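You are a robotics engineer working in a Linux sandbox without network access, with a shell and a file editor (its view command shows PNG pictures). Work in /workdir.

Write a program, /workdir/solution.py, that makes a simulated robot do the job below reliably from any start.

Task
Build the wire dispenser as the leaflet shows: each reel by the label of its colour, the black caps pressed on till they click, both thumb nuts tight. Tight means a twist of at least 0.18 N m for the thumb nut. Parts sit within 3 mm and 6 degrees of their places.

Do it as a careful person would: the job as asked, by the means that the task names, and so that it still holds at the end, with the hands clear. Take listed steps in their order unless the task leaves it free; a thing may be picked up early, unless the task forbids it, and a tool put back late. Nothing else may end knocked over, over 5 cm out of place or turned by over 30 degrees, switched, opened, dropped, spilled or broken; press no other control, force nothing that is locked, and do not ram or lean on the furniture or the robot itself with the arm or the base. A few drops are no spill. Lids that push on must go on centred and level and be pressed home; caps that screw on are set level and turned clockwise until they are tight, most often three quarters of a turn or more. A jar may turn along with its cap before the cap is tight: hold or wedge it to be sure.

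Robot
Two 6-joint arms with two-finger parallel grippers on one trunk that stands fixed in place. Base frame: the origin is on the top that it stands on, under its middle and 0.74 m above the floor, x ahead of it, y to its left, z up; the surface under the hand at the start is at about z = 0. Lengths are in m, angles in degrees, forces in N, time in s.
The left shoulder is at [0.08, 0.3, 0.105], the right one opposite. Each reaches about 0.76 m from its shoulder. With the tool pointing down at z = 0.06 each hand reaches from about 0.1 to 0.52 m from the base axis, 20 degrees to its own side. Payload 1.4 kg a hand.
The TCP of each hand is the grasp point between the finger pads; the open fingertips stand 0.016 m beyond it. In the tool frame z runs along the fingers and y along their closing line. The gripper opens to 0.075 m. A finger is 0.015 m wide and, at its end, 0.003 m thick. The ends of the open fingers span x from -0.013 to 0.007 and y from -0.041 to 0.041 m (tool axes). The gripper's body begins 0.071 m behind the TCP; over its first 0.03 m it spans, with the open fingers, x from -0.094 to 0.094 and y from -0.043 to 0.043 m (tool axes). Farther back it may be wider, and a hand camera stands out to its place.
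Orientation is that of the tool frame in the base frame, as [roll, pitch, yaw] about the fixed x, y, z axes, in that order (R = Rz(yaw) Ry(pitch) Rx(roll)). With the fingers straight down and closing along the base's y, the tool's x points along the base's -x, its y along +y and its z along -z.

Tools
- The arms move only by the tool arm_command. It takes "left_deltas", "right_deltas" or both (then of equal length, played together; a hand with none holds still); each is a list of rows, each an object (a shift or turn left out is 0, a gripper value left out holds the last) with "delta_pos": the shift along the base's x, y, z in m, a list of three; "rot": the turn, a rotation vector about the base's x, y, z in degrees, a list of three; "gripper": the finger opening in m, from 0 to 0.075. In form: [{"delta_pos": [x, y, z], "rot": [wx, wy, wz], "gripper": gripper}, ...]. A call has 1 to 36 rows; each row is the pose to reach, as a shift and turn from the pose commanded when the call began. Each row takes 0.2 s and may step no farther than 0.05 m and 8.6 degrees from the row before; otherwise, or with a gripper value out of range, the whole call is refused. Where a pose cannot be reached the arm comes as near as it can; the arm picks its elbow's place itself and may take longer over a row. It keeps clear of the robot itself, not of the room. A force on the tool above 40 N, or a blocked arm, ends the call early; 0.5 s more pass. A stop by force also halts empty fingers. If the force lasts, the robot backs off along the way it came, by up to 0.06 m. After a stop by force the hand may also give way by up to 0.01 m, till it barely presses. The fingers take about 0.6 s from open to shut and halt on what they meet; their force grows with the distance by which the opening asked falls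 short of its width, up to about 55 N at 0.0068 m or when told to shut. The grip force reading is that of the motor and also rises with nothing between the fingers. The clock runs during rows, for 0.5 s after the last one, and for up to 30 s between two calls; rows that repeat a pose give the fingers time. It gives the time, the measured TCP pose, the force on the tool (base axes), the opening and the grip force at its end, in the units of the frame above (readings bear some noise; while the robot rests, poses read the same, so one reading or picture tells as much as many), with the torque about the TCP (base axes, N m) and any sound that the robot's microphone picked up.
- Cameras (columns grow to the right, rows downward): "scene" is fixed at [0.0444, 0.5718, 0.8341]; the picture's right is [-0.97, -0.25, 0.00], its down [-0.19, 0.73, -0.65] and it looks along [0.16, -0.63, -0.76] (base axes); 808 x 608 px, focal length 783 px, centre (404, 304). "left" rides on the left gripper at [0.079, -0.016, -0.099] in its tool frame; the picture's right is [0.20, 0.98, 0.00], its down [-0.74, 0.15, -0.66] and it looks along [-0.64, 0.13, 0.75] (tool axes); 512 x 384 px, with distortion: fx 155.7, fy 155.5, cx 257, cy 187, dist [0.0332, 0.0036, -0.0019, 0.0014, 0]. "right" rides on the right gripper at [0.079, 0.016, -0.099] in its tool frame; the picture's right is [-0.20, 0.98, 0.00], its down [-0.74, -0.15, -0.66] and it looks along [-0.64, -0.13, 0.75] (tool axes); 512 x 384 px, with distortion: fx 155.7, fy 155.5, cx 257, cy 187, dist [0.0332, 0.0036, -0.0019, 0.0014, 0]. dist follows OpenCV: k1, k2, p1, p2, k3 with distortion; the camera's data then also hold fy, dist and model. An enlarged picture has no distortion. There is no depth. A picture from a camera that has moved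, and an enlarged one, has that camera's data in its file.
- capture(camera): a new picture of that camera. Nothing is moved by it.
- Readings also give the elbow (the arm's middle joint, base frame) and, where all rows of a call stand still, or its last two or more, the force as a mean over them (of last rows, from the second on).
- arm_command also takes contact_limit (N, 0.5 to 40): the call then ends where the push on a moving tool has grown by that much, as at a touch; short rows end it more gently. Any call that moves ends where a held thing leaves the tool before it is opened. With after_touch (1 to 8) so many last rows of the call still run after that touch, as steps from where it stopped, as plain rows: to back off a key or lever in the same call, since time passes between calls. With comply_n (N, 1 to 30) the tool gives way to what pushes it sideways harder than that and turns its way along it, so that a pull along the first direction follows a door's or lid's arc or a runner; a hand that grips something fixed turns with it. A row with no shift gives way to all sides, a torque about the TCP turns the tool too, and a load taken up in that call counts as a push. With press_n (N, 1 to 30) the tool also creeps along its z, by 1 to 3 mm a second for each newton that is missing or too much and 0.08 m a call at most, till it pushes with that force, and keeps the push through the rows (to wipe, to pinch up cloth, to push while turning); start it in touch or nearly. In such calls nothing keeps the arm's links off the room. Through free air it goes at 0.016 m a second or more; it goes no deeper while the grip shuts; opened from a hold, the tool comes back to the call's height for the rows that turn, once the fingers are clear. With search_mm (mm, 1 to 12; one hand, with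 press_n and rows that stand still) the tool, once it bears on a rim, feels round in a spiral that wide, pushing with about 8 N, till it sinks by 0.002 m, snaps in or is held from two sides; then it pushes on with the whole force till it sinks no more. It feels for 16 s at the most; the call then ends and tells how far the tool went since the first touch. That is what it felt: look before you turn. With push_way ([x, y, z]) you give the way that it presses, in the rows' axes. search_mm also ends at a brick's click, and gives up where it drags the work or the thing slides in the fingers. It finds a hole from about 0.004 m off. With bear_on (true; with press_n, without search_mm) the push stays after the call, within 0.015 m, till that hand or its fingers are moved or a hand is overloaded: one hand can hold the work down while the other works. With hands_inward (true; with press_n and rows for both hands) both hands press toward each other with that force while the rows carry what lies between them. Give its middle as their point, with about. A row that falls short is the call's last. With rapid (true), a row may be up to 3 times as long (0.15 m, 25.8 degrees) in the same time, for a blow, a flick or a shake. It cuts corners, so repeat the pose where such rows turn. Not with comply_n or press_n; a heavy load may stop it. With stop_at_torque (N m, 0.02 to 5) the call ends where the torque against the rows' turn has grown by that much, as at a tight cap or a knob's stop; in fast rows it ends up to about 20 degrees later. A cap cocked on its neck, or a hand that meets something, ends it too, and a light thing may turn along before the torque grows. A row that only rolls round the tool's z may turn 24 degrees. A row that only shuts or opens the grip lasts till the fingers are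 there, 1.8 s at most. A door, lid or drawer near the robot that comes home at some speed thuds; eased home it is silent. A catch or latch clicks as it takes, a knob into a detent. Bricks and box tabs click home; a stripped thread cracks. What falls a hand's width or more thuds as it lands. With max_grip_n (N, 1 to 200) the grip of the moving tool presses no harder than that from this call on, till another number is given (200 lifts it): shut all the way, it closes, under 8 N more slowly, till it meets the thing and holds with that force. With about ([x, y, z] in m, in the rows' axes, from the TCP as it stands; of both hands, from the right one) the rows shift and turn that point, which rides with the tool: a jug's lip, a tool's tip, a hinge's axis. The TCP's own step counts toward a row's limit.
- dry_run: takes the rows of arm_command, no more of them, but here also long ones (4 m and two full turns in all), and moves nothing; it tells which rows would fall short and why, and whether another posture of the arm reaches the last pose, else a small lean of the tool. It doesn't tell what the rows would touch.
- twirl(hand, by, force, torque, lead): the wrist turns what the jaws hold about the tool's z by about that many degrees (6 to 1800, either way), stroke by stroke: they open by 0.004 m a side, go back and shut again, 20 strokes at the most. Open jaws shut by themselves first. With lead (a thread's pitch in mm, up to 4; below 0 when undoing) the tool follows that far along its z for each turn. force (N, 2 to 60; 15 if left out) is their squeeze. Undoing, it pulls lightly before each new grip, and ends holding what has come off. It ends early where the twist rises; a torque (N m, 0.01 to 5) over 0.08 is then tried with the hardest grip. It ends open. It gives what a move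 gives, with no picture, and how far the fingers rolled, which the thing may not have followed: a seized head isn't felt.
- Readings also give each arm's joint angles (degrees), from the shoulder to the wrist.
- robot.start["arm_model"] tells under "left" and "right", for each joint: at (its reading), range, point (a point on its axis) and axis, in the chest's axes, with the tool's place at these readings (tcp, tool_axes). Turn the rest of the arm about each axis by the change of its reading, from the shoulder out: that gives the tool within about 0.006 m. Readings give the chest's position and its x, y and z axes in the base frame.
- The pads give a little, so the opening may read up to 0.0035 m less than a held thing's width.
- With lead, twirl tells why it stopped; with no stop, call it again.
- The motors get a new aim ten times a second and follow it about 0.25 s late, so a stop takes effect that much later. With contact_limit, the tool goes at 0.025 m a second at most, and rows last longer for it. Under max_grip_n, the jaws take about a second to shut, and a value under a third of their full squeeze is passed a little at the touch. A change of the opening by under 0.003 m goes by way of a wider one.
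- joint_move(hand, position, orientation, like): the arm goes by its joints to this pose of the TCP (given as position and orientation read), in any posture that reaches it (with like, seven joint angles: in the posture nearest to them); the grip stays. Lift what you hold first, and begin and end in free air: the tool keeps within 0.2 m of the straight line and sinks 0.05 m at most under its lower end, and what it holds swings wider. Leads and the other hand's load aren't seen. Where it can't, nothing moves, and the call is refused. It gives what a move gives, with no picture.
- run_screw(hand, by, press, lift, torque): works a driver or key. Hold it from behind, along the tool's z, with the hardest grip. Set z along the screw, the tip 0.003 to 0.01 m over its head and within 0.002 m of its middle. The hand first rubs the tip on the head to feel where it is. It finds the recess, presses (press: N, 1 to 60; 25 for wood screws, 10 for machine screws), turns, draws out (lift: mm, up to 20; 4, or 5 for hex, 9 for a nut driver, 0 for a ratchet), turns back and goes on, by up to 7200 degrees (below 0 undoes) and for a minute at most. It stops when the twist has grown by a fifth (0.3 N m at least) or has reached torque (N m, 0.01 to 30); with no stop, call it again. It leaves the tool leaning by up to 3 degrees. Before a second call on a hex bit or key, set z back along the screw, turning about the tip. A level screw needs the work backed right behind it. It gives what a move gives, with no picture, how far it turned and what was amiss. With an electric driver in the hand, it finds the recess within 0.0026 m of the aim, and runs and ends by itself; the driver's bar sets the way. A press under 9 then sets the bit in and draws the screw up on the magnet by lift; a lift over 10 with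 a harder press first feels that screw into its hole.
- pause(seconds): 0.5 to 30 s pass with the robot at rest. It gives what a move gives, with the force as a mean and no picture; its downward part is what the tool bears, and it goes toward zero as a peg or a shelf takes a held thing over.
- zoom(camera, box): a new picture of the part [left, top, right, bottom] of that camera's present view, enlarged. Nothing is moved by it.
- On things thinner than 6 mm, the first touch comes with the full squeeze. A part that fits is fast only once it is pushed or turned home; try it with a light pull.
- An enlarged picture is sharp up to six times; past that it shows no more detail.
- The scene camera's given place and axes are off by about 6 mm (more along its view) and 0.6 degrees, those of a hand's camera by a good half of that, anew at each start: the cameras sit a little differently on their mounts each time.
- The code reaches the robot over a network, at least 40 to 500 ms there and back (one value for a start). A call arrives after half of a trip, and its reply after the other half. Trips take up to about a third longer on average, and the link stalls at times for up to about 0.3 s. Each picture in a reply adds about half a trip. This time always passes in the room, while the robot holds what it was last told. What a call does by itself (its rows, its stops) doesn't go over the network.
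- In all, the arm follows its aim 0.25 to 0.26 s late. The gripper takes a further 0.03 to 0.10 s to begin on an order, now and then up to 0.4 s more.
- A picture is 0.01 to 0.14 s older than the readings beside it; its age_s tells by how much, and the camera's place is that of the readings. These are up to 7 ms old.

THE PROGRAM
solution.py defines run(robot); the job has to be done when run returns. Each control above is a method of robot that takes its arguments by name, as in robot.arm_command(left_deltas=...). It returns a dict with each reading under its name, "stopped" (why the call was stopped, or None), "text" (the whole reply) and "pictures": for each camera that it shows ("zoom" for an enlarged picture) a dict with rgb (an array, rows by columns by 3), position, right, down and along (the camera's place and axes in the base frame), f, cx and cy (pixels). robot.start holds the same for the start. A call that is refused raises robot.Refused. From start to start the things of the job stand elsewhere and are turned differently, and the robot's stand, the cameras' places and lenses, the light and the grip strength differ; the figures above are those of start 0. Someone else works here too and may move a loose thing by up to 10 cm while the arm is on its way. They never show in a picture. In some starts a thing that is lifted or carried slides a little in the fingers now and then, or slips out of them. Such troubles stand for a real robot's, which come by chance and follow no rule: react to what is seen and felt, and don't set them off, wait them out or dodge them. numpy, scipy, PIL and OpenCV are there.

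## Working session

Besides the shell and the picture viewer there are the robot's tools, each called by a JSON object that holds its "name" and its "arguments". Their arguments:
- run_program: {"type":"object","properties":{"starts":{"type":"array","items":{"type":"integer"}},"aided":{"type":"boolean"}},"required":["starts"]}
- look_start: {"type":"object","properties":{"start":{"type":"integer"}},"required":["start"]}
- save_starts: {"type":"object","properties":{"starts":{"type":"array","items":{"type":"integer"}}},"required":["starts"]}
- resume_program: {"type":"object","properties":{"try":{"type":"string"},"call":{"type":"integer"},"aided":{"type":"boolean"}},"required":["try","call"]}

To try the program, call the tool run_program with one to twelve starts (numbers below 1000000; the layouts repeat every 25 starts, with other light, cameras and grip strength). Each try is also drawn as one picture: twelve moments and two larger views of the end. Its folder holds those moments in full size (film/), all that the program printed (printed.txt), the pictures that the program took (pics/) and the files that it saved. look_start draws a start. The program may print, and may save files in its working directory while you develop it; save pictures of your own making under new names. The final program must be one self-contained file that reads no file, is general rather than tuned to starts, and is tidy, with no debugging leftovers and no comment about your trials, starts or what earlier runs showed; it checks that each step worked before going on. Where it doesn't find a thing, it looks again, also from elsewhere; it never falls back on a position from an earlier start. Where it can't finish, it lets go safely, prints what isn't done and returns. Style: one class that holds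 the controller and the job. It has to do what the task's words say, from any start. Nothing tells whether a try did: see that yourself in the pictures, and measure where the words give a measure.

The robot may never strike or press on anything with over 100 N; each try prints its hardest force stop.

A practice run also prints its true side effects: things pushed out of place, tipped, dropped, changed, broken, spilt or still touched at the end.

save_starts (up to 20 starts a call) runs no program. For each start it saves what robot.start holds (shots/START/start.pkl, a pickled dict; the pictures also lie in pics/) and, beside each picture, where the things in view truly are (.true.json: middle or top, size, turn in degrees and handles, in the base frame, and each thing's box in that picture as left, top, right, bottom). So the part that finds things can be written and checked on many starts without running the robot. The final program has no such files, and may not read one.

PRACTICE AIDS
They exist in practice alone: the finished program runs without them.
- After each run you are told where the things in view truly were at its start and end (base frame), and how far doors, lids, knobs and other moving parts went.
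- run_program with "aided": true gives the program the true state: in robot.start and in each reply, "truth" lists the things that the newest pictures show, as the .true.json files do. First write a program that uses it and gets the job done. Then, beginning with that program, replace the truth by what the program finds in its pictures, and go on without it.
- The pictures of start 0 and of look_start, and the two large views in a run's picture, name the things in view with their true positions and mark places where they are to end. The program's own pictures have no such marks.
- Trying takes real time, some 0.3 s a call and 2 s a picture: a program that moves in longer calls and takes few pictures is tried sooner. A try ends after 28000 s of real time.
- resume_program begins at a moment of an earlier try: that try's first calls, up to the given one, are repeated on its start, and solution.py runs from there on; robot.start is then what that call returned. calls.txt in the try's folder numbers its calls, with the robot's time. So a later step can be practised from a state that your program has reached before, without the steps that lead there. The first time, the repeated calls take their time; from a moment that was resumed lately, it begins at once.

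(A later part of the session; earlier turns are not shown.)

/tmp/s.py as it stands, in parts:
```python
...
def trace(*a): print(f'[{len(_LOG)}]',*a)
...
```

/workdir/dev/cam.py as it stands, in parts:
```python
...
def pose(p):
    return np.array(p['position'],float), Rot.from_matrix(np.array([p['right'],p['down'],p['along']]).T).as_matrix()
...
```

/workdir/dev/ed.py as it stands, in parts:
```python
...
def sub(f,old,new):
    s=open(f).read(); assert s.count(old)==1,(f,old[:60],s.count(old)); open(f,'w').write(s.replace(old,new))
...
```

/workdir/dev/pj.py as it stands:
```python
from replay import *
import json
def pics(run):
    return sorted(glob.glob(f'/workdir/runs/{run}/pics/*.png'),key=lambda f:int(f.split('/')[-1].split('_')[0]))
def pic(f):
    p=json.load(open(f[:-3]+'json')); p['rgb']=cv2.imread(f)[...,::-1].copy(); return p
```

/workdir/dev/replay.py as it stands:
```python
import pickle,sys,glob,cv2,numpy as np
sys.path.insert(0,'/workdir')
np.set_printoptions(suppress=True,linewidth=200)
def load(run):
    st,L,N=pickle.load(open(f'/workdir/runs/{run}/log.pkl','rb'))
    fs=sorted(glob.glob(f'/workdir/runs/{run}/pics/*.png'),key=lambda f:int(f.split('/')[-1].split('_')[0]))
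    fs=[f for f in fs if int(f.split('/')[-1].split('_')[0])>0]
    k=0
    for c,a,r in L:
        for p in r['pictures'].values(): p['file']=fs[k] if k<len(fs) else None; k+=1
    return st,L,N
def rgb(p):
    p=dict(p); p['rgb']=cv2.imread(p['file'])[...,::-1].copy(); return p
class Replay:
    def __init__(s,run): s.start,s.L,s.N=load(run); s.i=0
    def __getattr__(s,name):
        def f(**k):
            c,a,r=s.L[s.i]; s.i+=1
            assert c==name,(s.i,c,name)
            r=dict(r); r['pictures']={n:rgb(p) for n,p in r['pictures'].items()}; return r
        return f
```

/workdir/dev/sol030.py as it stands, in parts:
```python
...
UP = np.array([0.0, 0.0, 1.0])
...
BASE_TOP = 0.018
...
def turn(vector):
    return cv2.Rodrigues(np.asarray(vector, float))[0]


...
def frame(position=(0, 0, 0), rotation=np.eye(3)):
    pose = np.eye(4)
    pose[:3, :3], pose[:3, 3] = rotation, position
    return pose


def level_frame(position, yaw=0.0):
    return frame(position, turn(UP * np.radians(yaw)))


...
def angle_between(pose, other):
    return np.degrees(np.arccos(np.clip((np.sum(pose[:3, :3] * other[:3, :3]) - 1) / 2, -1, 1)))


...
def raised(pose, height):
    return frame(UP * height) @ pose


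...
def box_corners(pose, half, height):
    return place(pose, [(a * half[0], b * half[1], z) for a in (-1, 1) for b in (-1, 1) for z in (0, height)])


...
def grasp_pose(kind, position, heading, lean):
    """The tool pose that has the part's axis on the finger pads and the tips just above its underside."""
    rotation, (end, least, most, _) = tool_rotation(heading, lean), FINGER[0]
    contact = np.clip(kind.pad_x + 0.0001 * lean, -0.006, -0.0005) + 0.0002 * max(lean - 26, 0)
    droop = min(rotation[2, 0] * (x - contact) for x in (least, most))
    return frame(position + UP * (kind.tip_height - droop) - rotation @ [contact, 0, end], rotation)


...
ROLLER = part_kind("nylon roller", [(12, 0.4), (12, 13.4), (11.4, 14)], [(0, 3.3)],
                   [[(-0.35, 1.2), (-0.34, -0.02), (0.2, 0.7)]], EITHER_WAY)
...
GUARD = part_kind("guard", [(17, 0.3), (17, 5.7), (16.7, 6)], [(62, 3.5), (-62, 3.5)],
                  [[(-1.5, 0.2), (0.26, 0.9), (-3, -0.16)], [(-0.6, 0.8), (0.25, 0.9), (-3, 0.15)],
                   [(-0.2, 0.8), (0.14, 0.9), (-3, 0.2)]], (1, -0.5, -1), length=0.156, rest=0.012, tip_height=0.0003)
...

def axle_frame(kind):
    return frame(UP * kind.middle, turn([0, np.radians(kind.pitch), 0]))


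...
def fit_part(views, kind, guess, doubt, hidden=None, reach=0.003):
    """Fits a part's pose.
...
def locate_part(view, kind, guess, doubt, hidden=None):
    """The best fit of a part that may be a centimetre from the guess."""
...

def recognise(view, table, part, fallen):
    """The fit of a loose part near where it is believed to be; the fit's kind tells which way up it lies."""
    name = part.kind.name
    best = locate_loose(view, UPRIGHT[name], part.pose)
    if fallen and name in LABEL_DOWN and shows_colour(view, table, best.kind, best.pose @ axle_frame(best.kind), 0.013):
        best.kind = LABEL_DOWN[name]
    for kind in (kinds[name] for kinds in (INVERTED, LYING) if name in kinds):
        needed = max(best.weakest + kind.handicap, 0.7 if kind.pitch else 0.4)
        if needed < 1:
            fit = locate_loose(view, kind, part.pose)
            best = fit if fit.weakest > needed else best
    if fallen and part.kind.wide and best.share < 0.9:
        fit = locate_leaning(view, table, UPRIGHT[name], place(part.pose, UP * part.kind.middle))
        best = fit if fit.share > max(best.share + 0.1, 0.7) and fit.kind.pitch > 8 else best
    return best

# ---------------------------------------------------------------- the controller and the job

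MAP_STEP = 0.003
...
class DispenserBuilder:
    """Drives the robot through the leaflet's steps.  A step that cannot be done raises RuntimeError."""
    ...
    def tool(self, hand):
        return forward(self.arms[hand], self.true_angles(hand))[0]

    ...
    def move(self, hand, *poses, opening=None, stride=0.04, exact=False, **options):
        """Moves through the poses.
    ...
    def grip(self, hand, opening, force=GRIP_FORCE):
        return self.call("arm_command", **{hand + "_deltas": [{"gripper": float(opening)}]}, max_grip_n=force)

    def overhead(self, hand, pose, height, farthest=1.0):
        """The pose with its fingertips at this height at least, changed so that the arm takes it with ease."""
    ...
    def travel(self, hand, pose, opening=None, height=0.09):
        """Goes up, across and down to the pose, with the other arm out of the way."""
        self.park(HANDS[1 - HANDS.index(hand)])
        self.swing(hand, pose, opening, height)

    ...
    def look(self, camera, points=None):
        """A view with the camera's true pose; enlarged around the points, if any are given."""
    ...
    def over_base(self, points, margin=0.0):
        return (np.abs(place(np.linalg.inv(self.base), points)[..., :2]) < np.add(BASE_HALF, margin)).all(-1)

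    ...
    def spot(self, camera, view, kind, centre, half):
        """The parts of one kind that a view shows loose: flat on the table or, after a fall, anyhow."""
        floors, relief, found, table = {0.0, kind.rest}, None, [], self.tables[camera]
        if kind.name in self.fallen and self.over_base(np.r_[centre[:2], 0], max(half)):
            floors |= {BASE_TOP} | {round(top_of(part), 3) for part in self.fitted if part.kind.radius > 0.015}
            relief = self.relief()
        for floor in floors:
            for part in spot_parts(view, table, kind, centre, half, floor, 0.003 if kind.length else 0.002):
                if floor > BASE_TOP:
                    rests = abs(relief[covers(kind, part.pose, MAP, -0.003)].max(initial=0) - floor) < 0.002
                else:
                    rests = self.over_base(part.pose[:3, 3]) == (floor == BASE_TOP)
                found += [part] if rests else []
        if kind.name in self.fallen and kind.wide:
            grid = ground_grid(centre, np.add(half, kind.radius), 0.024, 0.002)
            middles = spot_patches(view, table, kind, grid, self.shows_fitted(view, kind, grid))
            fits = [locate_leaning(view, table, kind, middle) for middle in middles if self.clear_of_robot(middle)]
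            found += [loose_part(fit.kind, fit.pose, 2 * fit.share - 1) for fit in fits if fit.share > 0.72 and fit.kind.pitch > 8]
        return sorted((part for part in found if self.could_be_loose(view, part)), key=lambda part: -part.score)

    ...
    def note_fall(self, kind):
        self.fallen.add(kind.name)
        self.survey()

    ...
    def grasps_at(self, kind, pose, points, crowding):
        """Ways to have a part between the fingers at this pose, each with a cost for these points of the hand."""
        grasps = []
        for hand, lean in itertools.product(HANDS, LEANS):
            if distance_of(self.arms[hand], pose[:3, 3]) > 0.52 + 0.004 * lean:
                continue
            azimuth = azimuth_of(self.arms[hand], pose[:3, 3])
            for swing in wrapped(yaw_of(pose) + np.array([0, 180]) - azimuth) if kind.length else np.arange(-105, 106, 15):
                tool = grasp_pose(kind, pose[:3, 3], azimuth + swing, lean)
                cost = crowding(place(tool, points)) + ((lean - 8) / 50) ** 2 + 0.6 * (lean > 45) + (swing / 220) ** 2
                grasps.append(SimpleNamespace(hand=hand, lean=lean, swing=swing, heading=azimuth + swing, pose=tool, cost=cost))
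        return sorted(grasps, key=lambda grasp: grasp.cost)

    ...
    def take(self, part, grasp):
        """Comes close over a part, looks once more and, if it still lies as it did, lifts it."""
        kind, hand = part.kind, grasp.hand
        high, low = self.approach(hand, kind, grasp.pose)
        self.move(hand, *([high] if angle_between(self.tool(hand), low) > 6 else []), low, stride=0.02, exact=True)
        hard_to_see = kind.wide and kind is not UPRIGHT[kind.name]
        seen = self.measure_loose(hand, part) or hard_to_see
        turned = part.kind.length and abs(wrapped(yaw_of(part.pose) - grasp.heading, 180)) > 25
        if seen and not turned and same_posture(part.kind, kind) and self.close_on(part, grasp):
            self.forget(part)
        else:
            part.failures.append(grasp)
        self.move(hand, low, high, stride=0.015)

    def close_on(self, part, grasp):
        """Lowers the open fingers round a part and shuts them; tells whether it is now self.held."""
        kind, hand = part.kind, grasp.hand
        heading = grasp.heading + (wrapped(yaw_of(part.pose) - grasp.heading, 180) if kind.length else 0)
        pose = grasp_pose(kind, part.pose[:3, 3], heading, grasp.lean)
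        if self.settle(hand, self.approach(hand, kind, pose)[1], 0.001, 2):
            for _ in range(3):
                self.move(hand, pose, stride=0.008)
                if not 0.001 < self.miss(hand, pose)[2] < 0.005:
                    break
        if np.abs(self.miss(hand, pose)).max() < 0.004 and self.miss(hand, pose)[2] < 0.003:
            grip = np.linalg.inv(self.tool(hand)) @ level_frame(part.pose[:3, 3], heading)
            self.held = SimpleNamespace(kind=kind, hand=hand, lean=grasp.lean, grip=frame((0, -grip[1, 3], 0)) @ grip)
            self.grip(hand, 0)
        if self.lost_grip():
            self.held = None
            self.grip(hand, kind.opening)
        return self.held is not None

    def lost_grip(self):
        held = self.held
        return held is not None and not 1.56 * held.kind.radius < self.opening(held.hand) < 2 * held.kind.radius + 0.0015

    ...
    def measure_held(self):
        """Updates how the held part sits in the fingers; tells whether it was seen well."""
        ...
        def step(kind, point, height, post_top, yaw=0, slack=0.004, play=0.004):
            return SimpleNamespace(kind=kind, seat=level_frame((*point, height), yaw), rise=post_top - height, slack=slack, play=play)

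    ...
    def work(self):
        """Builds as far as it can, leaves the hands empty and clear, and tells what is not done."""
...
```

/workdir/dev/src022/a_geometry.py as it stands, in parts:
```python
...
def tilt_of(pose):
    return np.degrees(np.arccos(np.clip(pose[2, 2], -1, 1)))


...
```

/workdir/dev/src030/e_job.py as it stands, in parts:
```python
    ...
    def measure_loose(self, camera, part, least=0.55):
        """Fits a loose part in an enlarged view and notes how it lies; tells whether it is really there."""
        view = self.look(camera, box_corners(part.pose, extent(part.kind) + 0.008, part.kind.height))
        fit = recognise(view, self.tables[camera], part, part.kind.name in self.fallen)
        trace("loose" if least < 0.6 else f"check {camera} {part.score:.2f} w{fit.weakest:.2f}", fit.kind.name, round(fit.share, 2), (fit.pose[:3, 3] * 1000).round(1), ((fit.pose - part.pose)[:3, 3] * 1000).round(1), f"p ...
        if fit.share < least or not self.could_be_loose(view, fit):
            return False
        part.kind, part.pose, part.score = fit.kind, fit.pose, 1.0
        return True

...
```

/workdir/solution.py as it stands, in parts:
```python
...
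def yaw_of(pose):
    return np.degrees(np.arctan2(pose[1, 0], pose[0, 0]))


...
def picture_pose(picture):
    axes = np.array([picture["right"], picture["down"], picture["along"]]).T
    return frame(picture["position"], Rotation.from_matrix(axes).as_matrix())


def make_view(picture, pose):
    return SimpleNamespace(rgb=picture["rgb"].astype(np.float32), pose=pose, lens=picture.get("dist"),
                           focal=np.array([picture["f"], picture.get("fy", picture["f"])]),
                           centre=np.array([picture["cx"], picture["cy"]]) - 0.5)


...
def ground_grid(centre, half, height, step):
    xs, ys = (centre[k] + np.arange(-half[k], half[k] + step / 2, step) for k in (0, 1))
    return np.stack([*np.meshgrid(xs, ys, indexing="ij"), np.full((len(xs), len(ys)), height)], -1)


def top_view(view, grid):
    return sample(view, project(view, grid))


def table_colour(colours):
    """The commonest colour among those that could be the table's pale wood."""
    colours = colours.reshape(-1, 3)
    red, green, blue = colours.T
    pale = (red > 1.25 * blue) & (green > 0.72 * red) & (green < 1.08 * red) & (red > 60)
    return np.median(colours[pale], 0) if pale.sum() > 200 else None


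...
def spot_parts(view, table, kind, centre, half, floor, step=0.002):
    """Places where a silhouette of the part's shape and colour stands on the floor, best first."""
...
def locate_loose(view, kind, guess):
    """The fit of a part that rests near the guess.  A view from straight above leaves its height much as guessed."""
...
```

```bash
cd /workdir/dev; cat > t200.py <<'E'
from pj import *
fs=pics('030_start407')
by={int(f.split('/')[-1].split('_')[0]):f for f in fs}
ims=[]
for n in (652,653,655,656,707,708,710,722,723,745,786,806):
    im=cv2.resize(cv2.imread(by[n]),(480,360)); cv2.putText(im,str(n),(5,25),0,0.8,(0,0,255),2); ims.append(im)
cv2.imwrite('/workdir/pics/t407b.png',np.vstack([np.hstack(ims[i:i+4]) for i in (0,4,8)]))
E
python3 t200.py
```

```text
(no output)
```

View /workdir/pics/t407b.png

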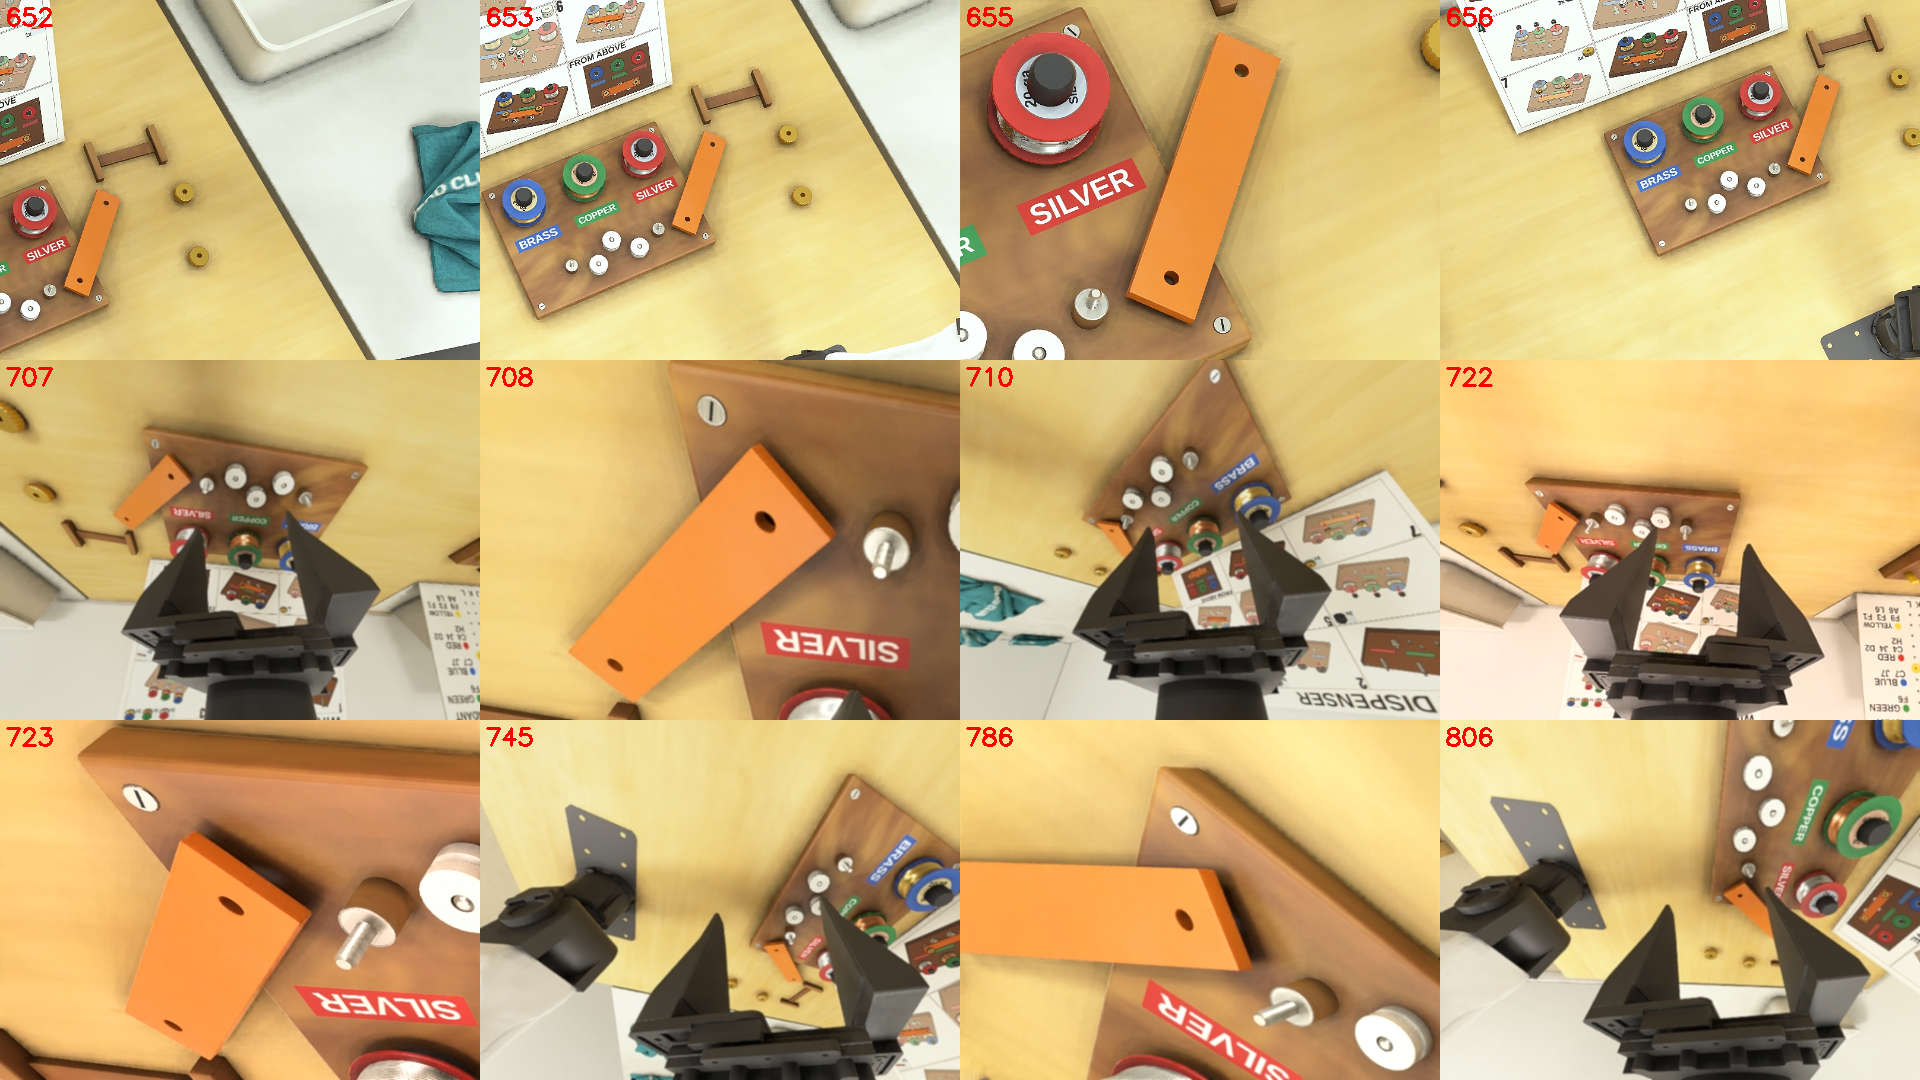

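```bash
cd /workdir/dev; cat > t201.py <<'E'
from pj import *
import solution as S
fs=pics('030_start407')
by={int(f.split('/')[-1].split('_')[0]):f for f in fs}
def view(n):
    p=pic(by[n]); return S.make_view(p,S.picture_pose(p))
first=[f for f in fs if 'scene' in f][0]; p=pic(first); v=S.make_view(p,S.picture_pose(p))
ts=S.table_colour(S.top_view(v,S.ground_grid((0.3,0),(0.2,0.35),0,0.005)))
for n in (652,653,655,656,707,708,710,722,723,745,746,806,807):
    v=view(n)
    t=ts if n<700 else S.table_colour(S.top_view(v,S.ground_grid((0.3,-.3),(0.2,0.35),0,0.005)))
    out=[]
    for floor in (0,.012,.018):
        for part in S.spot_parts(v,t,S.GUARD,(.364,-.325),(.08,.08),floor,.003):
            fit=S.locate_loose(v,S.GUARD,part.pose)
            out.append(f"f{floor} s{part.score:.2f} {part.pose[:3,3].round(3)} y{S.yaw_of(part.pose):.0f} fit {fit.share:.2f}")
    print(n,by[n][-9:],*out,sep='\n    ')
E
python3 t201.py; grep -n "zoom\|capture" ../runs/030_start407/calls.txt | sed -n '630,645p'
```

```text
652
    _zoom.png
    f0 s0.73 [ 0.367 -0.322  0.   ] y135 fit 0.71
    f0.012 s0.74 [ 0.364 -0.32   0.012] y135 fit 0.74
    f0.018 s0.80 [ 0.36  -0.315  0.018] y135 fit 0.75
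653
    _zoom.png
    f0 s0.74 [ 0.367 -0.322  0.   ] y135 fit 0.74
    f0.012 s0.74 [ 0.364 -0.32   0.012] y135 fit 0.76
    f0.018 s0.80 [ 0.36  -0.315  0.018] y135 fit 0.75
    f0.018 s0.40 [ 0.306 -0.264  0.018] y135 fit 0.30
655
    _zoom.png
    f0 s0.75 [ 0.367 -0.322  0.   ] y135 fit 0.57
    f0.012 s0.76 [ 0.364 -0.32   0.012] y135 fit 0.52
    f0.018 s0.81 [ 0.367 -0.322  0.018] y135 fit 0.55
656
    _zoom.png
    f0 s0.73 [ 0.367 -0.322  0.   ] y135 fit 0.72
    f0.012 s0.74 [ 0.364 -0.32   0.012] y135 fit 0.72
    f0.018 s0.80 [ 0.36  -0.315  0.018] y135 fit 0.72
    f0.018 s0.40 [ 0.307 -0.264  0.018] y135 fit 0.34
707
    _zoom.png
    f0 s0.50 [ 0.375 -0.336  0.   ] y138 fit 0.56
    f0.012 s0.56 [ 0.371 -0.333  0.012] y138 fit 0.63
    f0.018 s0.76 [ 0.37  -0.331  0.018] y138 fit 0.66
708
    _zoom.png
    f0 s0.58 [ 0.375 -0.337  0.   ] y138 fit 0.44
    f0.012 s0.63 [ 0.371 -0.333  0.012] y138 fit 0.47
    f0.018 s0.75 [ 0.371 -0.333  0.018] y138 fit 0.47
710
    _zoom.png
    f0.018 s0.45 [ 0.378 -0.338  0.018] y144 fit 0.48
722
    _zoom.png
    f0 s0.45 [ 0.4   -0.394  0.   ] y138 fit 0.51
    f0.012 s0.51 [ 0.388 -0.376  0.012] y138 fit 0.55
    f0.018 s0.67 [ 0.383 -0.369  0.018] y138 fit 0.58
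723
    _zoom.png
    f0.018 s0.42 [ 0.381 -0.368  0.018] y135 fit 0.50
745
    _zoom.png
    f0 s0.52 [ 0.375 -0.342  0.   ] y141 fit 0.67
    f0.012 s0.50 [ 0.367 -0.328  0.012] y141 fit 0.73
    f0.018 s0.62 [ 0.369 -0.328  0.018] y141 fit 0.68
746
    _zoom.png
    f0 s0.55 [ 0.376 -0.342  0.   ] y141 fit 0.69
    f0.012 s0.52 [ 0.367 -0.329  0.012] y141 fit 0.71
    f0.018 s0.65 [ 0.374 -0.331  0.018] y141 fit 0.61
806
    _zoom.png
    f0.018 s0.55 [ 0.365 -0.325  0.018] y141 fit 0.57
807
    _zoom.png
    f0 s0.40 [ 0.357 -0.328  0.   ] y141 fit 0.47
    f0.018 s0.55 [ 0.365 -0.324  0.018] y141 fit 0.55
```

```bash
cd /workdir; cat dev/ed.py dev/build.py dev/probe11.py dev/hook.py
```

```text
A,B,C,D,J=('/workdir/src/'+n+'.py' for n in('a_geometry','b_vision','c_parts','d_robot','e_job'))
def sub(f,old,new):
    s=open(f).read(); assert s.count(old)==1,(f,old[:60],s.count(old)); open(f,'w').write(s.replace(old,new))
def between(f,a,b,new):
    s=open(f).read(); i=s.index(a); j=s.index(b,i+1); open(f,'w').write(s[:i]+new+s[j:])
"""build.py [dev files...]: with no arguments the trace() lines are dropped (final build)."""
import sys,glob,re
src=''.join(open(f).read() for f in sorted(glob.glob('/workdir/src/*.py')))
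if len(sys.argv)==1: src=''.join(l for l in src.splitlines(True) if not l.strip().startswith('trace('))
for f in sys.argv[1:]: src+=open('/workdir/dev/'+f+'.py').read()
open('/workdir/solution.py','w').write(src); compile(src,'solution.py','exec')

def _probe(robot):
    b=DispenserBuilder(robot)
    rng=np.random.default_rng(int(abs(robot.start['left_position'][1])*1e4+abs(robot.start['right_position'][0])*1e6))
    state=dict(sab=False,roller=0,nut=0)
    _secure=b.secure_caps
    def secure():
        caps=[d for d in b.fitted if d.kind is CAP]
        if len(caps)==3 and not state['sab']:
            state['sab']=True; done=caps[rng.integers(3)]; off=rng.random()<.4; hand=done.placing.hand
            trace('SABOTAGE',done.step.seat[:2,3],'off' if off else 'loosen')
            cap=b.inspect(done.step,done.placing); b.grip(hand,CAP.opening)
            if b.close_on(cap,done.placing):
                b.grip(hand,0,200); start=b.tool(hand)
                for up in (.006,.012,.02,.03,.04):
                    b.move(hand,raised(start,up),stride=.003)
                    trace('pull',up,b.reading[hand+'_ft_force'],b.miss(hand,start))
                    if b.clicks<3: break
                if b.clicks<3 and off:
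                    b.move(hand,raised(start,.03)); b.set_aside({hand})
                elif b.clicks<3:
                    b.put_on(done.step)
                if b.held is not None: b.let_go(.03)
                trace('SABOTAGED',b.clicks)
        _secure()
    b.secure_caps=secure
    _fetch=b.fetch
    def fetch(step):
        placing=_fetch(step)
        key='roller' if step.kind is ROLLER else 'nut' if step.kind is NUT else None
        if key: state[key]+=1
        if key and state[key]==(3 if key=='roller' else 2):
            hand=placing.hand; goal=raised(placing.pose,step.rise+.01)
            p=place(b.base,(rng.uniform(-.02,0),rng.uniform(-.11,.11),0))
            b.travel(hand,b.overhead(hand,frame(np.r_[p[:2],0],goal[:3,:3]),.09))
            if not b.lost_grip():
                b.held=None; b.grip(hand,step.kind.opening+.004)
            b.held=None
            trace('DROPPED',step.kind.name,(np.linalg.inv(b.base)@b.tool(hand))[:3,3].round(3))
            b.move(hand,b.overhead(hand,raised(b.tool(hand),.03),.1))
            b.look(hand,box_corners(b.base,np.add(BASE_HALF,.03),0))
            b.note_fall(step.kind)
            placing=_fetch(step)
            trace('RECOVERED',step.kind.name)
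        return placing
    b.fetch=fetch
    b.work()
_run=_probe

# ---- practice logging
import pickle as _pickle, traceback as _tb, re as _re, time as _time
_ST0={}; _LOG=[]; _NOTES=[]; _PIC=[0]
_call=DispenserBuilder.call
def _logged(self,control,**k):
    r=_call(self,control,**k)
    rr=dict(r); rr['pictures']={c:{a:b for a,b in p.items() if a!='rgb'} for c,p in r['pictures'].items()}
    _LOG.append((control,k,rr))
    extra=[l for l in r['text'].split('\n') if not l.startswith(('left_','right_','chest','time','left joints','right joints','stops so far'))]
    if control not in('zoom','capture','dry_run') and (extra or r['stopped']): print(f'  #{len(_LOG)} t={r.get("time")} {control}:',str(r['stopped'])[:30],'|',' | '.join(extra)[:500])
    return r
DispenserBuilder.call=_logged
def note(**k): _NOTES.append(dict(k,call=len(_LOG)))
def trace(*a): print(f'[{len(_LOG)}]',*a)
_init=DispenserBuilder.__init__
def _init2(self,robot): _init(self,robot); _S.append(self)
_S=[]; DispenserBuilder.__init__=_init2
_run=run
def run(robot):
    np.set_printoptions(suppress=True,linewidth=200,legacy='1.25')
    try: _run(robot)
    except Exception: print(_tb.format_exc())
    finally:
        st=_ST0 or dict(robot.start)
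        s=_S[0]; _NOTES.append(dict(what='state',arms=s.arms,base=s.base,bare=s.bare,tables=s.tables,scene=s.scene_pose,labels=s.labels))
        _pickle.dump((st,_LOG,_NOTES),open('log.pkl','wb'))
        print('cpu',round(_time.process_time())); print("."*1900)
```

```bash
cd /workdir; PYTHONPATH=dev python3 - <<'E'
from ed import *
sub(C,'''def recognise(view, table, part, fallen):''','''def locate_tilted_guard(view, guess):
    """The fit of a guard that has come to rest partly on something, near the guess."""
    doubt, level = [0.01, 0.01, 0.01, 0.3, 0.3, 0.1], level_frame(guess[:3, 3], yaw_of(guess))
    starts = [level @ frame(rotation=turn(np.radians([roll, pitch, 0]))) for roll in (-20, 0, 20) for pitch in range(-20, 21, 10)]
    fits = [fit_part([view], GUARD, start, doubt, reach=0.007) for start in [guess] + starts]
    return locate_part(view, GUARD, max(fits, key=lambda fit: fit.share).pose, doubt)


def recognise(view, table, part, fallen):''')
sub(C,'''        best = fit if fit.share > max(best.share + 0.1, 0.7) and fit.kind.pitch > 8 else best
''','''        best = fit if fit.share > max(best.share + 0.1, 0.7) and fit.kind.pitch > 8 else best
    if fallen and part.kind is GUARD:
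        fit = locate_tilted_guard(view, part.pose)
        best = fit if fit.share > max(best.share + 0.03, 0.6) else best
''')
E
python3 dev/build.py; mv solution.py dev/cand.py; cp dev/sol030.py solution.py
cd dev; cat > t202.py <<'E'
from pj import *
import cand as S, time
fs=pics('030_start407')
by={int(f.split('/')[-1].split('_')[0]):f for f in fs}
def view(n):
    p=pic(by[n]); return S.make_view(p,S.picture_pose(p))
first=[f for f in fs if 'scene' in f][0]; p=pic(first); v=S.make_view(p,S.picture_pose(p))
ts=S.table_colour(S.top_view(v,S.ground_grid((0.3,0),(0.2,0.35),0,0.005)))
for n in (653,655,707,708,710,722,723,745,746,786,806,807):
    v=view(n)
    t=ts if n<700 else S.table_colour(S.top_view(v,S.ground_grid((0.3,-.3),(0.2,0.35),0,0.005)))
    out=[]
    for floor in (0,.012,.018):
        for part in S.spot_parts(v,t,S.GUARD,(.364,-.325),(.08,.08),floor,.003):
            t0=time.process_time(); fit=S.recognise(v,t,part,True)
            out.append(f"f{floor} s{part.score:.2f} {part.pose[:3,3].round(3)} y{S.yaw_of(part.pose):.0f} fit {fit.share:.2f} {fit.pose[:3,3].round(4)} n {fit.pose[:3,2].round(3)} y{S.yaw_of(fit.pose):.1f}  {time.process_time()-t0:.1f}s")
    print(n,*out,sep='\n    ')
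E
python3 t202.py
```

```text
653
    f0 s0.74 [ 0.367 -0.322  0.   ] y135 fit 0.97 [ 0.3653 -0.3199  0.0105] n [ 0.01  -0.212  0.977] y135.7  0.3s
    f0.012 s0.74 [ 0.364 -0.32   0.012] y135 fit 0.97 [ 0.3649 -0.3194  0.0119] n [ 0.011 -0.213  0.977] y135.7  0.2s
    f0.018 s0.80 [ 0.36  -0.315  0.018] y135 fit 0.97 [ 0.3647 -0.3192  0.0127] n [ 0.01  -0.216  0.976] y135.7  0.2s
    f0.018 s0.40 [ 0.306 -0.264  0.018] y135 fit 0.30 [ 0.3124 -0.2686  0.0181] n [-0. -0.  1.] y135.8  0.4s
655
    f0 s0.75 [ 0.367 -0.322  0.   ] y135 fit 0.85 [ 0.3719 -0.3278 -0.0131] n [-0.031 -0.204  0.979] y135.7  0.5s
    f0.012 s0.76 [ 0.364 -0.32   0.012] y135 fit 0.76 [ 0.3671 -0.3217  0.0052] n [-0.007 -0.222  0.975] y135.7  0.5s
    f0.018 s0.81 [ 0.367 -0.322  0.018] y135 fit 0.78 [ 0.3661 -0.3206  0.0086] n [-0.01  -0.231  0.973] y135.9  0.5s
707
    f0 s0.50 [ 0.375 -0.336  0.   ] y138 fit 0.98 [ 0.3664 -0.3289  0.02  ] n [ 0.051 -0.19   0.981] y137.5  0.3s
    f0.012 s0.56 [ 0.371 -0.333  0.012] y138 fit 0.99 [ 0.3664 -0.3289  0.0201] n [ 0.052 -0.19   0.98 ] y137.5  0.3s
    f0.018 s0.76 [ 0.37  -0.331  0.018] y138 fit 0.99 [ 0.3664 -0.3289  0.02  ] n [ 0.053 -0.188  0.981] y137.5  0.2s
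708
    f0 s0.58 [ 0.375 -0.337  0.   ] y138 fit 1.00 [ 0.368  -0.3304  0.0171] n [ 0.034 -0.185  0.982] y137.5  0.3s
    f0.012 s0.63 [ 0.371 -0.333  0.012] y138 fit 1.00 [ 0.368  -0.3304  0.0172] n [ 0.033 -0.186  0.982] y137.5  0.4s
    f0.018 s0.75 [ 0.371 -0.333  0.018] y138 fit 1.00 [ 0.368  -0.3304  0.0172] n [ 0.034 -0.186  0.982] y137.5  0.3s
710
    f0.018 s0.45 [ 0.378 -0.338  0.018] y144 fit 0.62 [ 0.3745 -0.3412  0.0148] n [ 0.038 -0.137  0.99 ] y139.0  0.3s
722
    f0 s0.45 [ 0.4   -0.394  0.   ] y138 fit 0.51 [ 0.4002 -0.3937  0.0021] n [-0.005  0.002  1.   ] y137.6  0.3s
    f0.012 s0.51 [ 0.388 -0.376  0.012] y138 fit 0.79 [ 0.384  -0.3668  0.0289] n [ 0.068 -0.187  0.98 ] y134.0  0.3s
    f0.018 s0.67 [ 0.383 -0.369  0.018] y138 fit 0.79 [ 0.3841 -0.3668  0.0289] n [ 0.07  -0.184  0.98 ] y134.0  0.4s
723
    f0.018 s0.42 [ 0.381 -0.368  0.018] y135 fit 0.86 [ 0.3627 -0.3443  0.0363] n [-0.007 -0.155  0.988] y135.4  0.5s
745
    f0 s0.52 [ 0.375 -0.342  0.   ] y141 fit 0.91 [ 0.3691 -0.3287  0.0161] n [ 0.045 -0.182  0.982] y137.4  0.2s
    f0.012 s0.50 [ 0.367 -0.328  0.012] y141 fit 0.91 [ 0.3685 -0.3277  0.0169] n [ 0.041 -0.188  0.981] y137.3  0.2s
    f0.018 s0.62 [ 0.369 -0.328  0.018] y141 fit 0.92 [ 0.3685 -0.3276  0.017 ] n [ 0.04  -0.19   0.981] y137.3  0.2s
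746
    f0 s0.55 [ 0.376 -0.342  0.   ] y141 fit 0.91 [ 0.3704 -0.331   0.014 ] n [ 0.042 -0.174  0.984] y137.6  0.3s
    f0.012 s0.52 [ 0.367 -0.329  0.012] y141 fit 0.91 [ 0.3699 -0.3304  0.0147] n [ 0.039 -0.179  0.983] y137.6  0.3s
    f0.018 s0.65 [ 0.374 -0.331  0.018] y141 fit 0.91 [ 0.3699 -0.3304  0.0146] n [ 0.039 -0.179  0.983] y137.6  0.3s
786
    f0.018 s0.50 [ 0.391 -0.34   0.018] y138 fit 0.75 [ 0.376  -0.3263  0.0274] n [ 0.04  -0.21   0.977] y138.3  0.5s
806
    f0.018 s0.55 [ 0.365 -0.325  0.018] y141 fit 0.66 [ 0.3628 -0.3271  0.01  ] n [ 0.058 -0.192  0.98 ] y137.5  0.4s
807
    f0 s0.40 [ 0.357 -0.328  0.   ] y141 fit 0.70 [ 0.3606 -0.3283  0.0044] n [ 0.129 -0.207  0.97 ] y135.6  0.4s
    f0.018 s0.55 [ 0.365 -0.324  0.018] y141 fit 0.66 [ 0.363  -0.3273  0.0095] n [ 0.056 -0.19   0.98 ] y137.3  0.4s
```

```bash
cd /workdir; PYTHONPATH=dev python3 - <<'E'
from ed import *
sub(C,'''def axle_frame(kind):''','''def tilt_of(kind, pose):
    """The motion that tips a level guard into this pose.  The other parts' frames count as level."""
    level = level_frame(pose[:3, 3], yaw_of(pose))
    return pose @ np.linalg.inv(level) if kind is GUARD and angle_between(pose, level) > 2.5 else np.eye(4)


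def axle_frame(kind):''')
sub(J,'''                tool = grasp_pose(kind, pose[:3, 3], azimuth + swing, lean)
''','''                tool = tilt_of(kind, pose) @ grasp_pose(kind, pose[:3, 3], azimuth + swing, lean)
''')
sub(J,'''        kind, hand = part.kind, grasp.hand
        heading = grasp.heading + (''','''        kind, hand, tilt = part.kind, grasp.hand, tilt_of(part.kind, part.pose)
        heading = grasp.heading + (''')
sub(J,'''        pose = grasp_pose(kind, part.pose[:3, 3], heading, grasp.lean)
''','''        pose = tilt @ grasp_pose(kind, part.pose[:3, 3], heading, grasp.lean)
''')
sub(J,'''np.linalg.inv(self.tool(hand)) @ level_frame(part.pose[:3, 3], heading)''','''np.linalg.inv(self.tool(hand)) @ tilt @ level_frame(part.pose[:3, 3], heading)''')
sub(J,'''                else:
                    rests = self.over_base(part.pose[:3, 3]) == (floor == BASE_TOP)
''','''                elif floor == BASE_TOP:
                    rests = self.over_base(part.pose[:3, 3], kind.length / 2)
                else:
                    rests = not self.over_base(part.pose[:3, 3])
''')
sub(J,'''"inverted", round(yaw_of(fit.pose), 1))''','''"inverted", round(yaw_of(fit.pose), 1), fit.pose[:2, 2].round(2))''')
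E
cat > dev/probe12.py <<'E'

def _probe(robot):
    b=DispenserBuilder(robot)
    rng=np.random.default_rng(int(abs(robot.start['left_position'][1])*1e4+abs(robot.start['right_position'][0])*1e6))
    _steps=b.steps
    b.steps=lambda:[s for s in _steps() if s.kind is ROLLER or s.kind is GUARD][1:]
    limit=[1e9]; _c=b.call
    def call(control,**k):
        r=_c(control,**k); b.last=r
        if r.get('time',0)>limit[0]:
            limit[0]=1e9; raise RuntimeError('PROBE TIMEOUT')
        return r
    b.call=call
    _fetch=b.fetch; done=[0]
    def fetch(step):
        placing=_fetch(step)
        if step.kind is GUARD and not done[0]:
            done[0]=1; origin=b.tool(placing.hand)[:3,3]; t0=b.reading['time']
            for n in range(4):
                if b.reading['time']-t0>330: break
                hand=placing.hand; goal=raised(placing.pose,step.rise+.01)
                d=origin-goal[:3,3]; d[2]=0; d/=np.linalg.norm(d)
                far=rng.uniform(.07,.2) if n<2 else rng.uniform(0,.13)
                p=goal[:3,3]+d*far+np.r_[rng.normal(0,.015,2),0]
                R=turn(UP*np.radians(rng.uniform(-1,1)*min(far*400,50)))@goal[:3,:3]
                b.travel(hand,b.overhead(hand,frame(np.r_[p[:2],0],R),.09))
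                if not b.lost_grip():
                    b.held=None; b.grip(hand,step.kind.opening+.004)
                b.held=None
                b.move(hand,b.overhead(hand,raised(b.tool(hand),.04),.1))
                b.look(hand,box_corners(frame(np.r_[p[:2],0]),(.12,.12),0))
                trace('DROPPED',b.reading['time'],(np.linalg.inv(b.base)@b.tool(hand))[:3,3].round(3),[{k:v for k,v in t.items() if k not in('box','size')} for t in (b.last.get('truth') or []) if isinstance(t,dict) and 'guard' in str(t.get('name'))])
                limit[0]=b.reading['time']+260
                b.note_fall(step.kind)
                placing=_fetch(step); limit[0]=1e9
                b.measure_held()
                trace('RECOVERED',b.reading['time'])
        return placing
    b.fetch=fetch
    b.work()
_run=_probe
_logged_run=run
def run(robot):
    _logged_run(robot)
    raise NotImplementedError('practice build: it does only a part of the job')
E
python3 dev/build.py hook probe12; python3 -c "import solution"
```

```text
(no output)
```

{"name": "run_program", "arguments": {"starts": [407,1,2,4,10,12,13,16,19,23], "aided": true}}

```text
start 407: the program crashed; ended at 591 s after 444 calls; force stops 3, the hardest at 66 N; side effects: none; picture: runs/031_start407/film.png
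truly, at the start (base frame, m): felt washer middle [0.191, -0.225, 0.004], turned 109.0 degrees; blue wire reel middle [0.372, 0.11, 0.015], turned 57.0 degrees; nylon roller middle [0.152, -0.346, 0.007], turned -174.0 degrees; felt washer middle [0.176, -0.107, 0.004], turned 60.0 degrees; green wire reel middle [0.632, 0.131, 0.015], turned -122.0 degrees; nylon roller middle [0.235, -0.52, 0.007], turned -159.0 degrees; felt washer middle [0.418, 0.005, 0.004], turned -138.0 degrees; red wire reel middle [0.23, 0.157, 0.015], turned 32.0 degrees; nylon roller middle [0.372, -0.52, 0.007], turned -55.0 degrees; roller guard middle [0.464, -0.426, 0.015], turned -97.0 degrees; spindle cap middle [0.269, -0.359, 0.008], turned 101.0 degrees; spindle cap middle [0.383, -0.407, 0.008], turned 54.0 degrees; spindle cap middle [0.371, -0.351, 0.008], turned -117.0 degrees; thumb nut middle [0.292, -0.445, 0.007], turned 42.0 degrees; thumb nut middle [0.38, -0.47, 0.007], turned 158.0 degrees; yellow jig peg middle [0.405, 0.291, 0.027], turned 90.0 degrees
truly, at the end (base frame, m): felt washer middle [0.191, -0.225, 0.004], turned 109.0 degrees; blue wire reel middle [0.372, 0.11, 0.015], turned 57.0 degrees; nylon roller middle [0.152, -0.346, 0.007], turned -174.0 degrees; felt washer middle [0.176, -0.107, 0.004], turned 60.0 degrees; green wire reel middle [0.632, 0.131, 0.015], turned -122.0 degrees; nylon roller middle [0.311, -0.151, 0.025], turned -67.0 degrees; felt washer middle [0.418, 0.005, 0.004], turned -138.0 degrees; red wire reel middle [0.23, 0.157, 0.015], turned 32.0 degrees; nylon roller middle [0.312, -0.209, 0.025], turned 44.0 degrees; roller guard middle [0.322, -0.18, 0.036], turned -90.0 degrees; spindle cap middle [0.269, -0.359,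 0.008], turned 101.0 degrees; spindle cap middle [0.383, -0.407, 0.008], turned 54.0 degrees; spindle cap middle [0.371, -0.351, 0.008], turned -117.0 degrees; thumb nut middle [0.292, -0.445, 0.007], turned 42.0 degrees; thumb nut middle [0.38, -0.47, 0.007], turned 158.0 degrees; teal t-shirt middle [0.212, -0.839, 0.022]
 0.48  1.21  7.65 13.75  3.58] [-0.3  1.3  0.6] [0.12 0.1  0.01]
[442] seated guard 0.88 [-0.3 -0.3  0.8] [-0.4  0.1 -0.1]
The wire dispenser is built.
cpu 90
............................................................................................................................................................................................................................................................................................................................................................................................................................................................................................................................................................................................................................................................................................................................................................................................................................................................................................................................................................................................................................................................................................................................................................................................................................................................................................................................................................................................................................................................................................................................................................................................................................................................................................................................................................................................................................................................................................................................................................................
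Traceback (most recent call last):
  File "solution.py", line 1793, in run
    raise NotImplementedError('practice build: it does only a part of the job')
NotImplementedError: practice build: it does only a part of the job

start 1: the program crashed; ended at 560 s after 400 calls; force stops 0; side effects: none; picture: runs/031_start1/film.png
truly, at the start (base frame, m): felt washer middle [0.166, 0.007, 0.004], turned 32.0 degrees; blue wire reel middle [0.226, 0.425, 0.015], turned 106.0 degrees; nylon roller middle [0.211, -0.256, 0.007], turned 108.0 degrees; felt washer middle [0.212, -0.075, 0.004], turned -156.0 degrees; green wire reel middle [0.367, 0.333, 0.015], turned -65.0 degrees; nylon roller middle [0.4, -0.156, 0.007], turned 106.0 degrees; felt washer middle [0.249, 0.295, 0.004], turned -178.0 degrees; red wire reel middle [0.213, 0.144, 0.015], turned -50.0 degrees; roller guard middle [0.502, -0.273, 0.015], turned -100.0 degrees; spindle cap middle [0.266, -0.195, 0.008], turned -68.0 degrees; spindle cap middle [0.298, -0.143, 0.008], turned 16.0 degrees; spindle cap middle [0.423, -0.21, 0.008], turned -64.0 degrees; thumb nut middle [0.226, -0.338, 0.007], turned 121.0 degrees; thumb nut middle [0.428, -0.284, 0.007], turned 56.0 degrees; wooden rest middle [0.502, -0.273, 0.006], turned -100.0 degrees; yellow jig peg middle [0.405, 0.491, 0.027], turned 90.0 degrees
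truly, at the end (base frame, m): felt washer middle [0.166, 0.007, 0.004], turned 32.0 degrees; blue wire reel middle [0.226, 0.425, 0.015], turned 106.0 degrees; nylon roller middle [0.312, -0.009, 0.025], turned 94.0 degrees; green wire reel middle [0.367, 0.333, 0.015], turned -65.0 degrees; nylon roller middle [0.312, 0.049, 0.025], turned 137.0 degrees; felt washer middle [0.249, 0.295, 0.004], turned -178.0 degrees; red wire reel middle [0.213, 0.144, 0.015], turned -50.0 degrees; nylon roller middle [0.216, -0.14, 0.007], turned 178.0 degrees; roller guard middle [0.323, 0.02, 0.036], turned 90.0 degrees; spindle cap middle [0.266, -0.195, 0.008], turned -68.0 degrees; spindle cap middle [0.298, -0.143, 0.008], turned 16.0 degrees; spindle cap middle [0.423, -0.21, 0.008], turned -64.0 degrees; thumb nut middle [0.226, -0.338, 0.007], turned 121.0 degrees; thumb nut middle [0.428, -0.284, 0.007], turned 56.0 degrees; teal t-shirt middle [0.212, -0.639, 0.022]; red jig peg middle [0.305, 0.539, 0.027], turned 90.0 degrees
58  1.8  12.32 18.47  6.95] [-0.3  1.1  0.4] [ 0.21  0.09 -0.09]
[398] seated guard 0.75 [ 0.2 -0.1  1.9] [-0.1 -0.1 -0.3]
The wire dispenser is built.
cpu 77
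............................................................................................................................................................................................................................................................................................................................................................................................................................................................................................................................................................................................................................................................................................................................................................................................................................................................................................................................................................................................................................................................................................................................................................................................................................................................................................................................................................................................................................................................................................................................................................................................................................................................................................................................................................................................................................................................................................................................................................................
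Traceback (most recent call last):
  File "solution.py", line 1793, in run
    raise NotImplementedError('practice build: it does only a part of the job')
NotImplementedError: practice build: it does only a part of the job

start 2: the program crashed; ended at 479 s after 386 calls; force stops 0; side effects: none; picture: runs/031_start2/film.png
truly, at the start (base frame, m): felt washer middle [0.214, -0.197, 0.004], turned 105.0 degrees; blue wire reel middle [0.409, 0.012, 0.015], turned -102.0 degrees; nylon roller middle [0.199, -0.651, 0.007], turned 176.0 degrees; felt washer middle [0.383, -0.08, 0.004], turned -126.0 degrees; green wire reel middle [0.55, 0.014, 0.015], turned -66.0 degrees; nylon roller middle [0.494, -0.258, 0.007], turned 36.0 degrees; felt washer middle [0.3, -0.038, 0.004], turned 43.0 degrees; red wire reel middle [0.15, -0.019, 0.015], turned -15.0 degrees; nylon roller middle [0.338, -0.556, 0.007], turned 54.0 degrees; roller guard middle [0.461, -0.579, 0.015], turned -63.0 degrees; spindle cap middle [0.175, -0.318, 0.008], turned 172.0 degrees; spindle cap middle [0.253, -0.424, 0.008], turned 39.0 degrees; spindle cap middle [0.329, -0.463, 0.008], turned 135.0 degrees; thumb nut middle [0.138, -0.52, 0.007], turned 20.0 degrees; thumb nut middle [0.341, -0.632, 0.007], turned 160.0 degrees; red jig peg middle [0.405, 0.239, 0.027], turned 90.0 degrees
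truly, at the end (base frame, m): felt washer middle [0.214, -0.197, 0.004], turned 105.0 degrees; blue wire reel middle [0.409, 0.012, 0.015], turned -102.0 degrees; nylon roller middle [0.312, -0.309, 0.025], turned -71.0 degrees; felt washer middle [0.383, -0.08, 0.004], turned -126.0 degrees; green wire reel middle [0.55, 0.014, 0.015], turned -66.0 degrees; nylon roller middle [0.494, -0.258, 0.007], turned 36.0 degrees; felt washer middle [0.3, -0.038, 0.004], turned 43.0 degrees; red wire reel middle [0.15, -0.019, 0.015], turned -15.0 degrees; nylon roller middle [0.311, -0.251, 0.025], turned 140.0 degrees; roller guard middle [0.324, -0.28, 0.036], turned -90.0 degrees; spindle cap middle [0.175, -0.318, 0.008], turned 172.0 degrees; spindle cap middle [0.253, -0.424, 0.008], turned 39.0 degrees; spindle cap middle [0.343, -0.466, 0.008], turned 140.0 degrees; thumb nut middle [0.138, -0.52, 0.007], turned 20.0 degrees; thumb nut middle [0.341, -0.632, 0.007], turned 160.0 degrees; teal t-shirt middle [0.212, -0.939, 0.022]
54  0.43  1.19  6.56 11.77  3.77] [-1.   1.5 -0. ] [0.23 0.13 0.02]
[384] seated guard 0.81 [ 0.2 -0.1 -0.1] [0.1 0.1 0.3]
The wire dispenser is built.
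cpu 84
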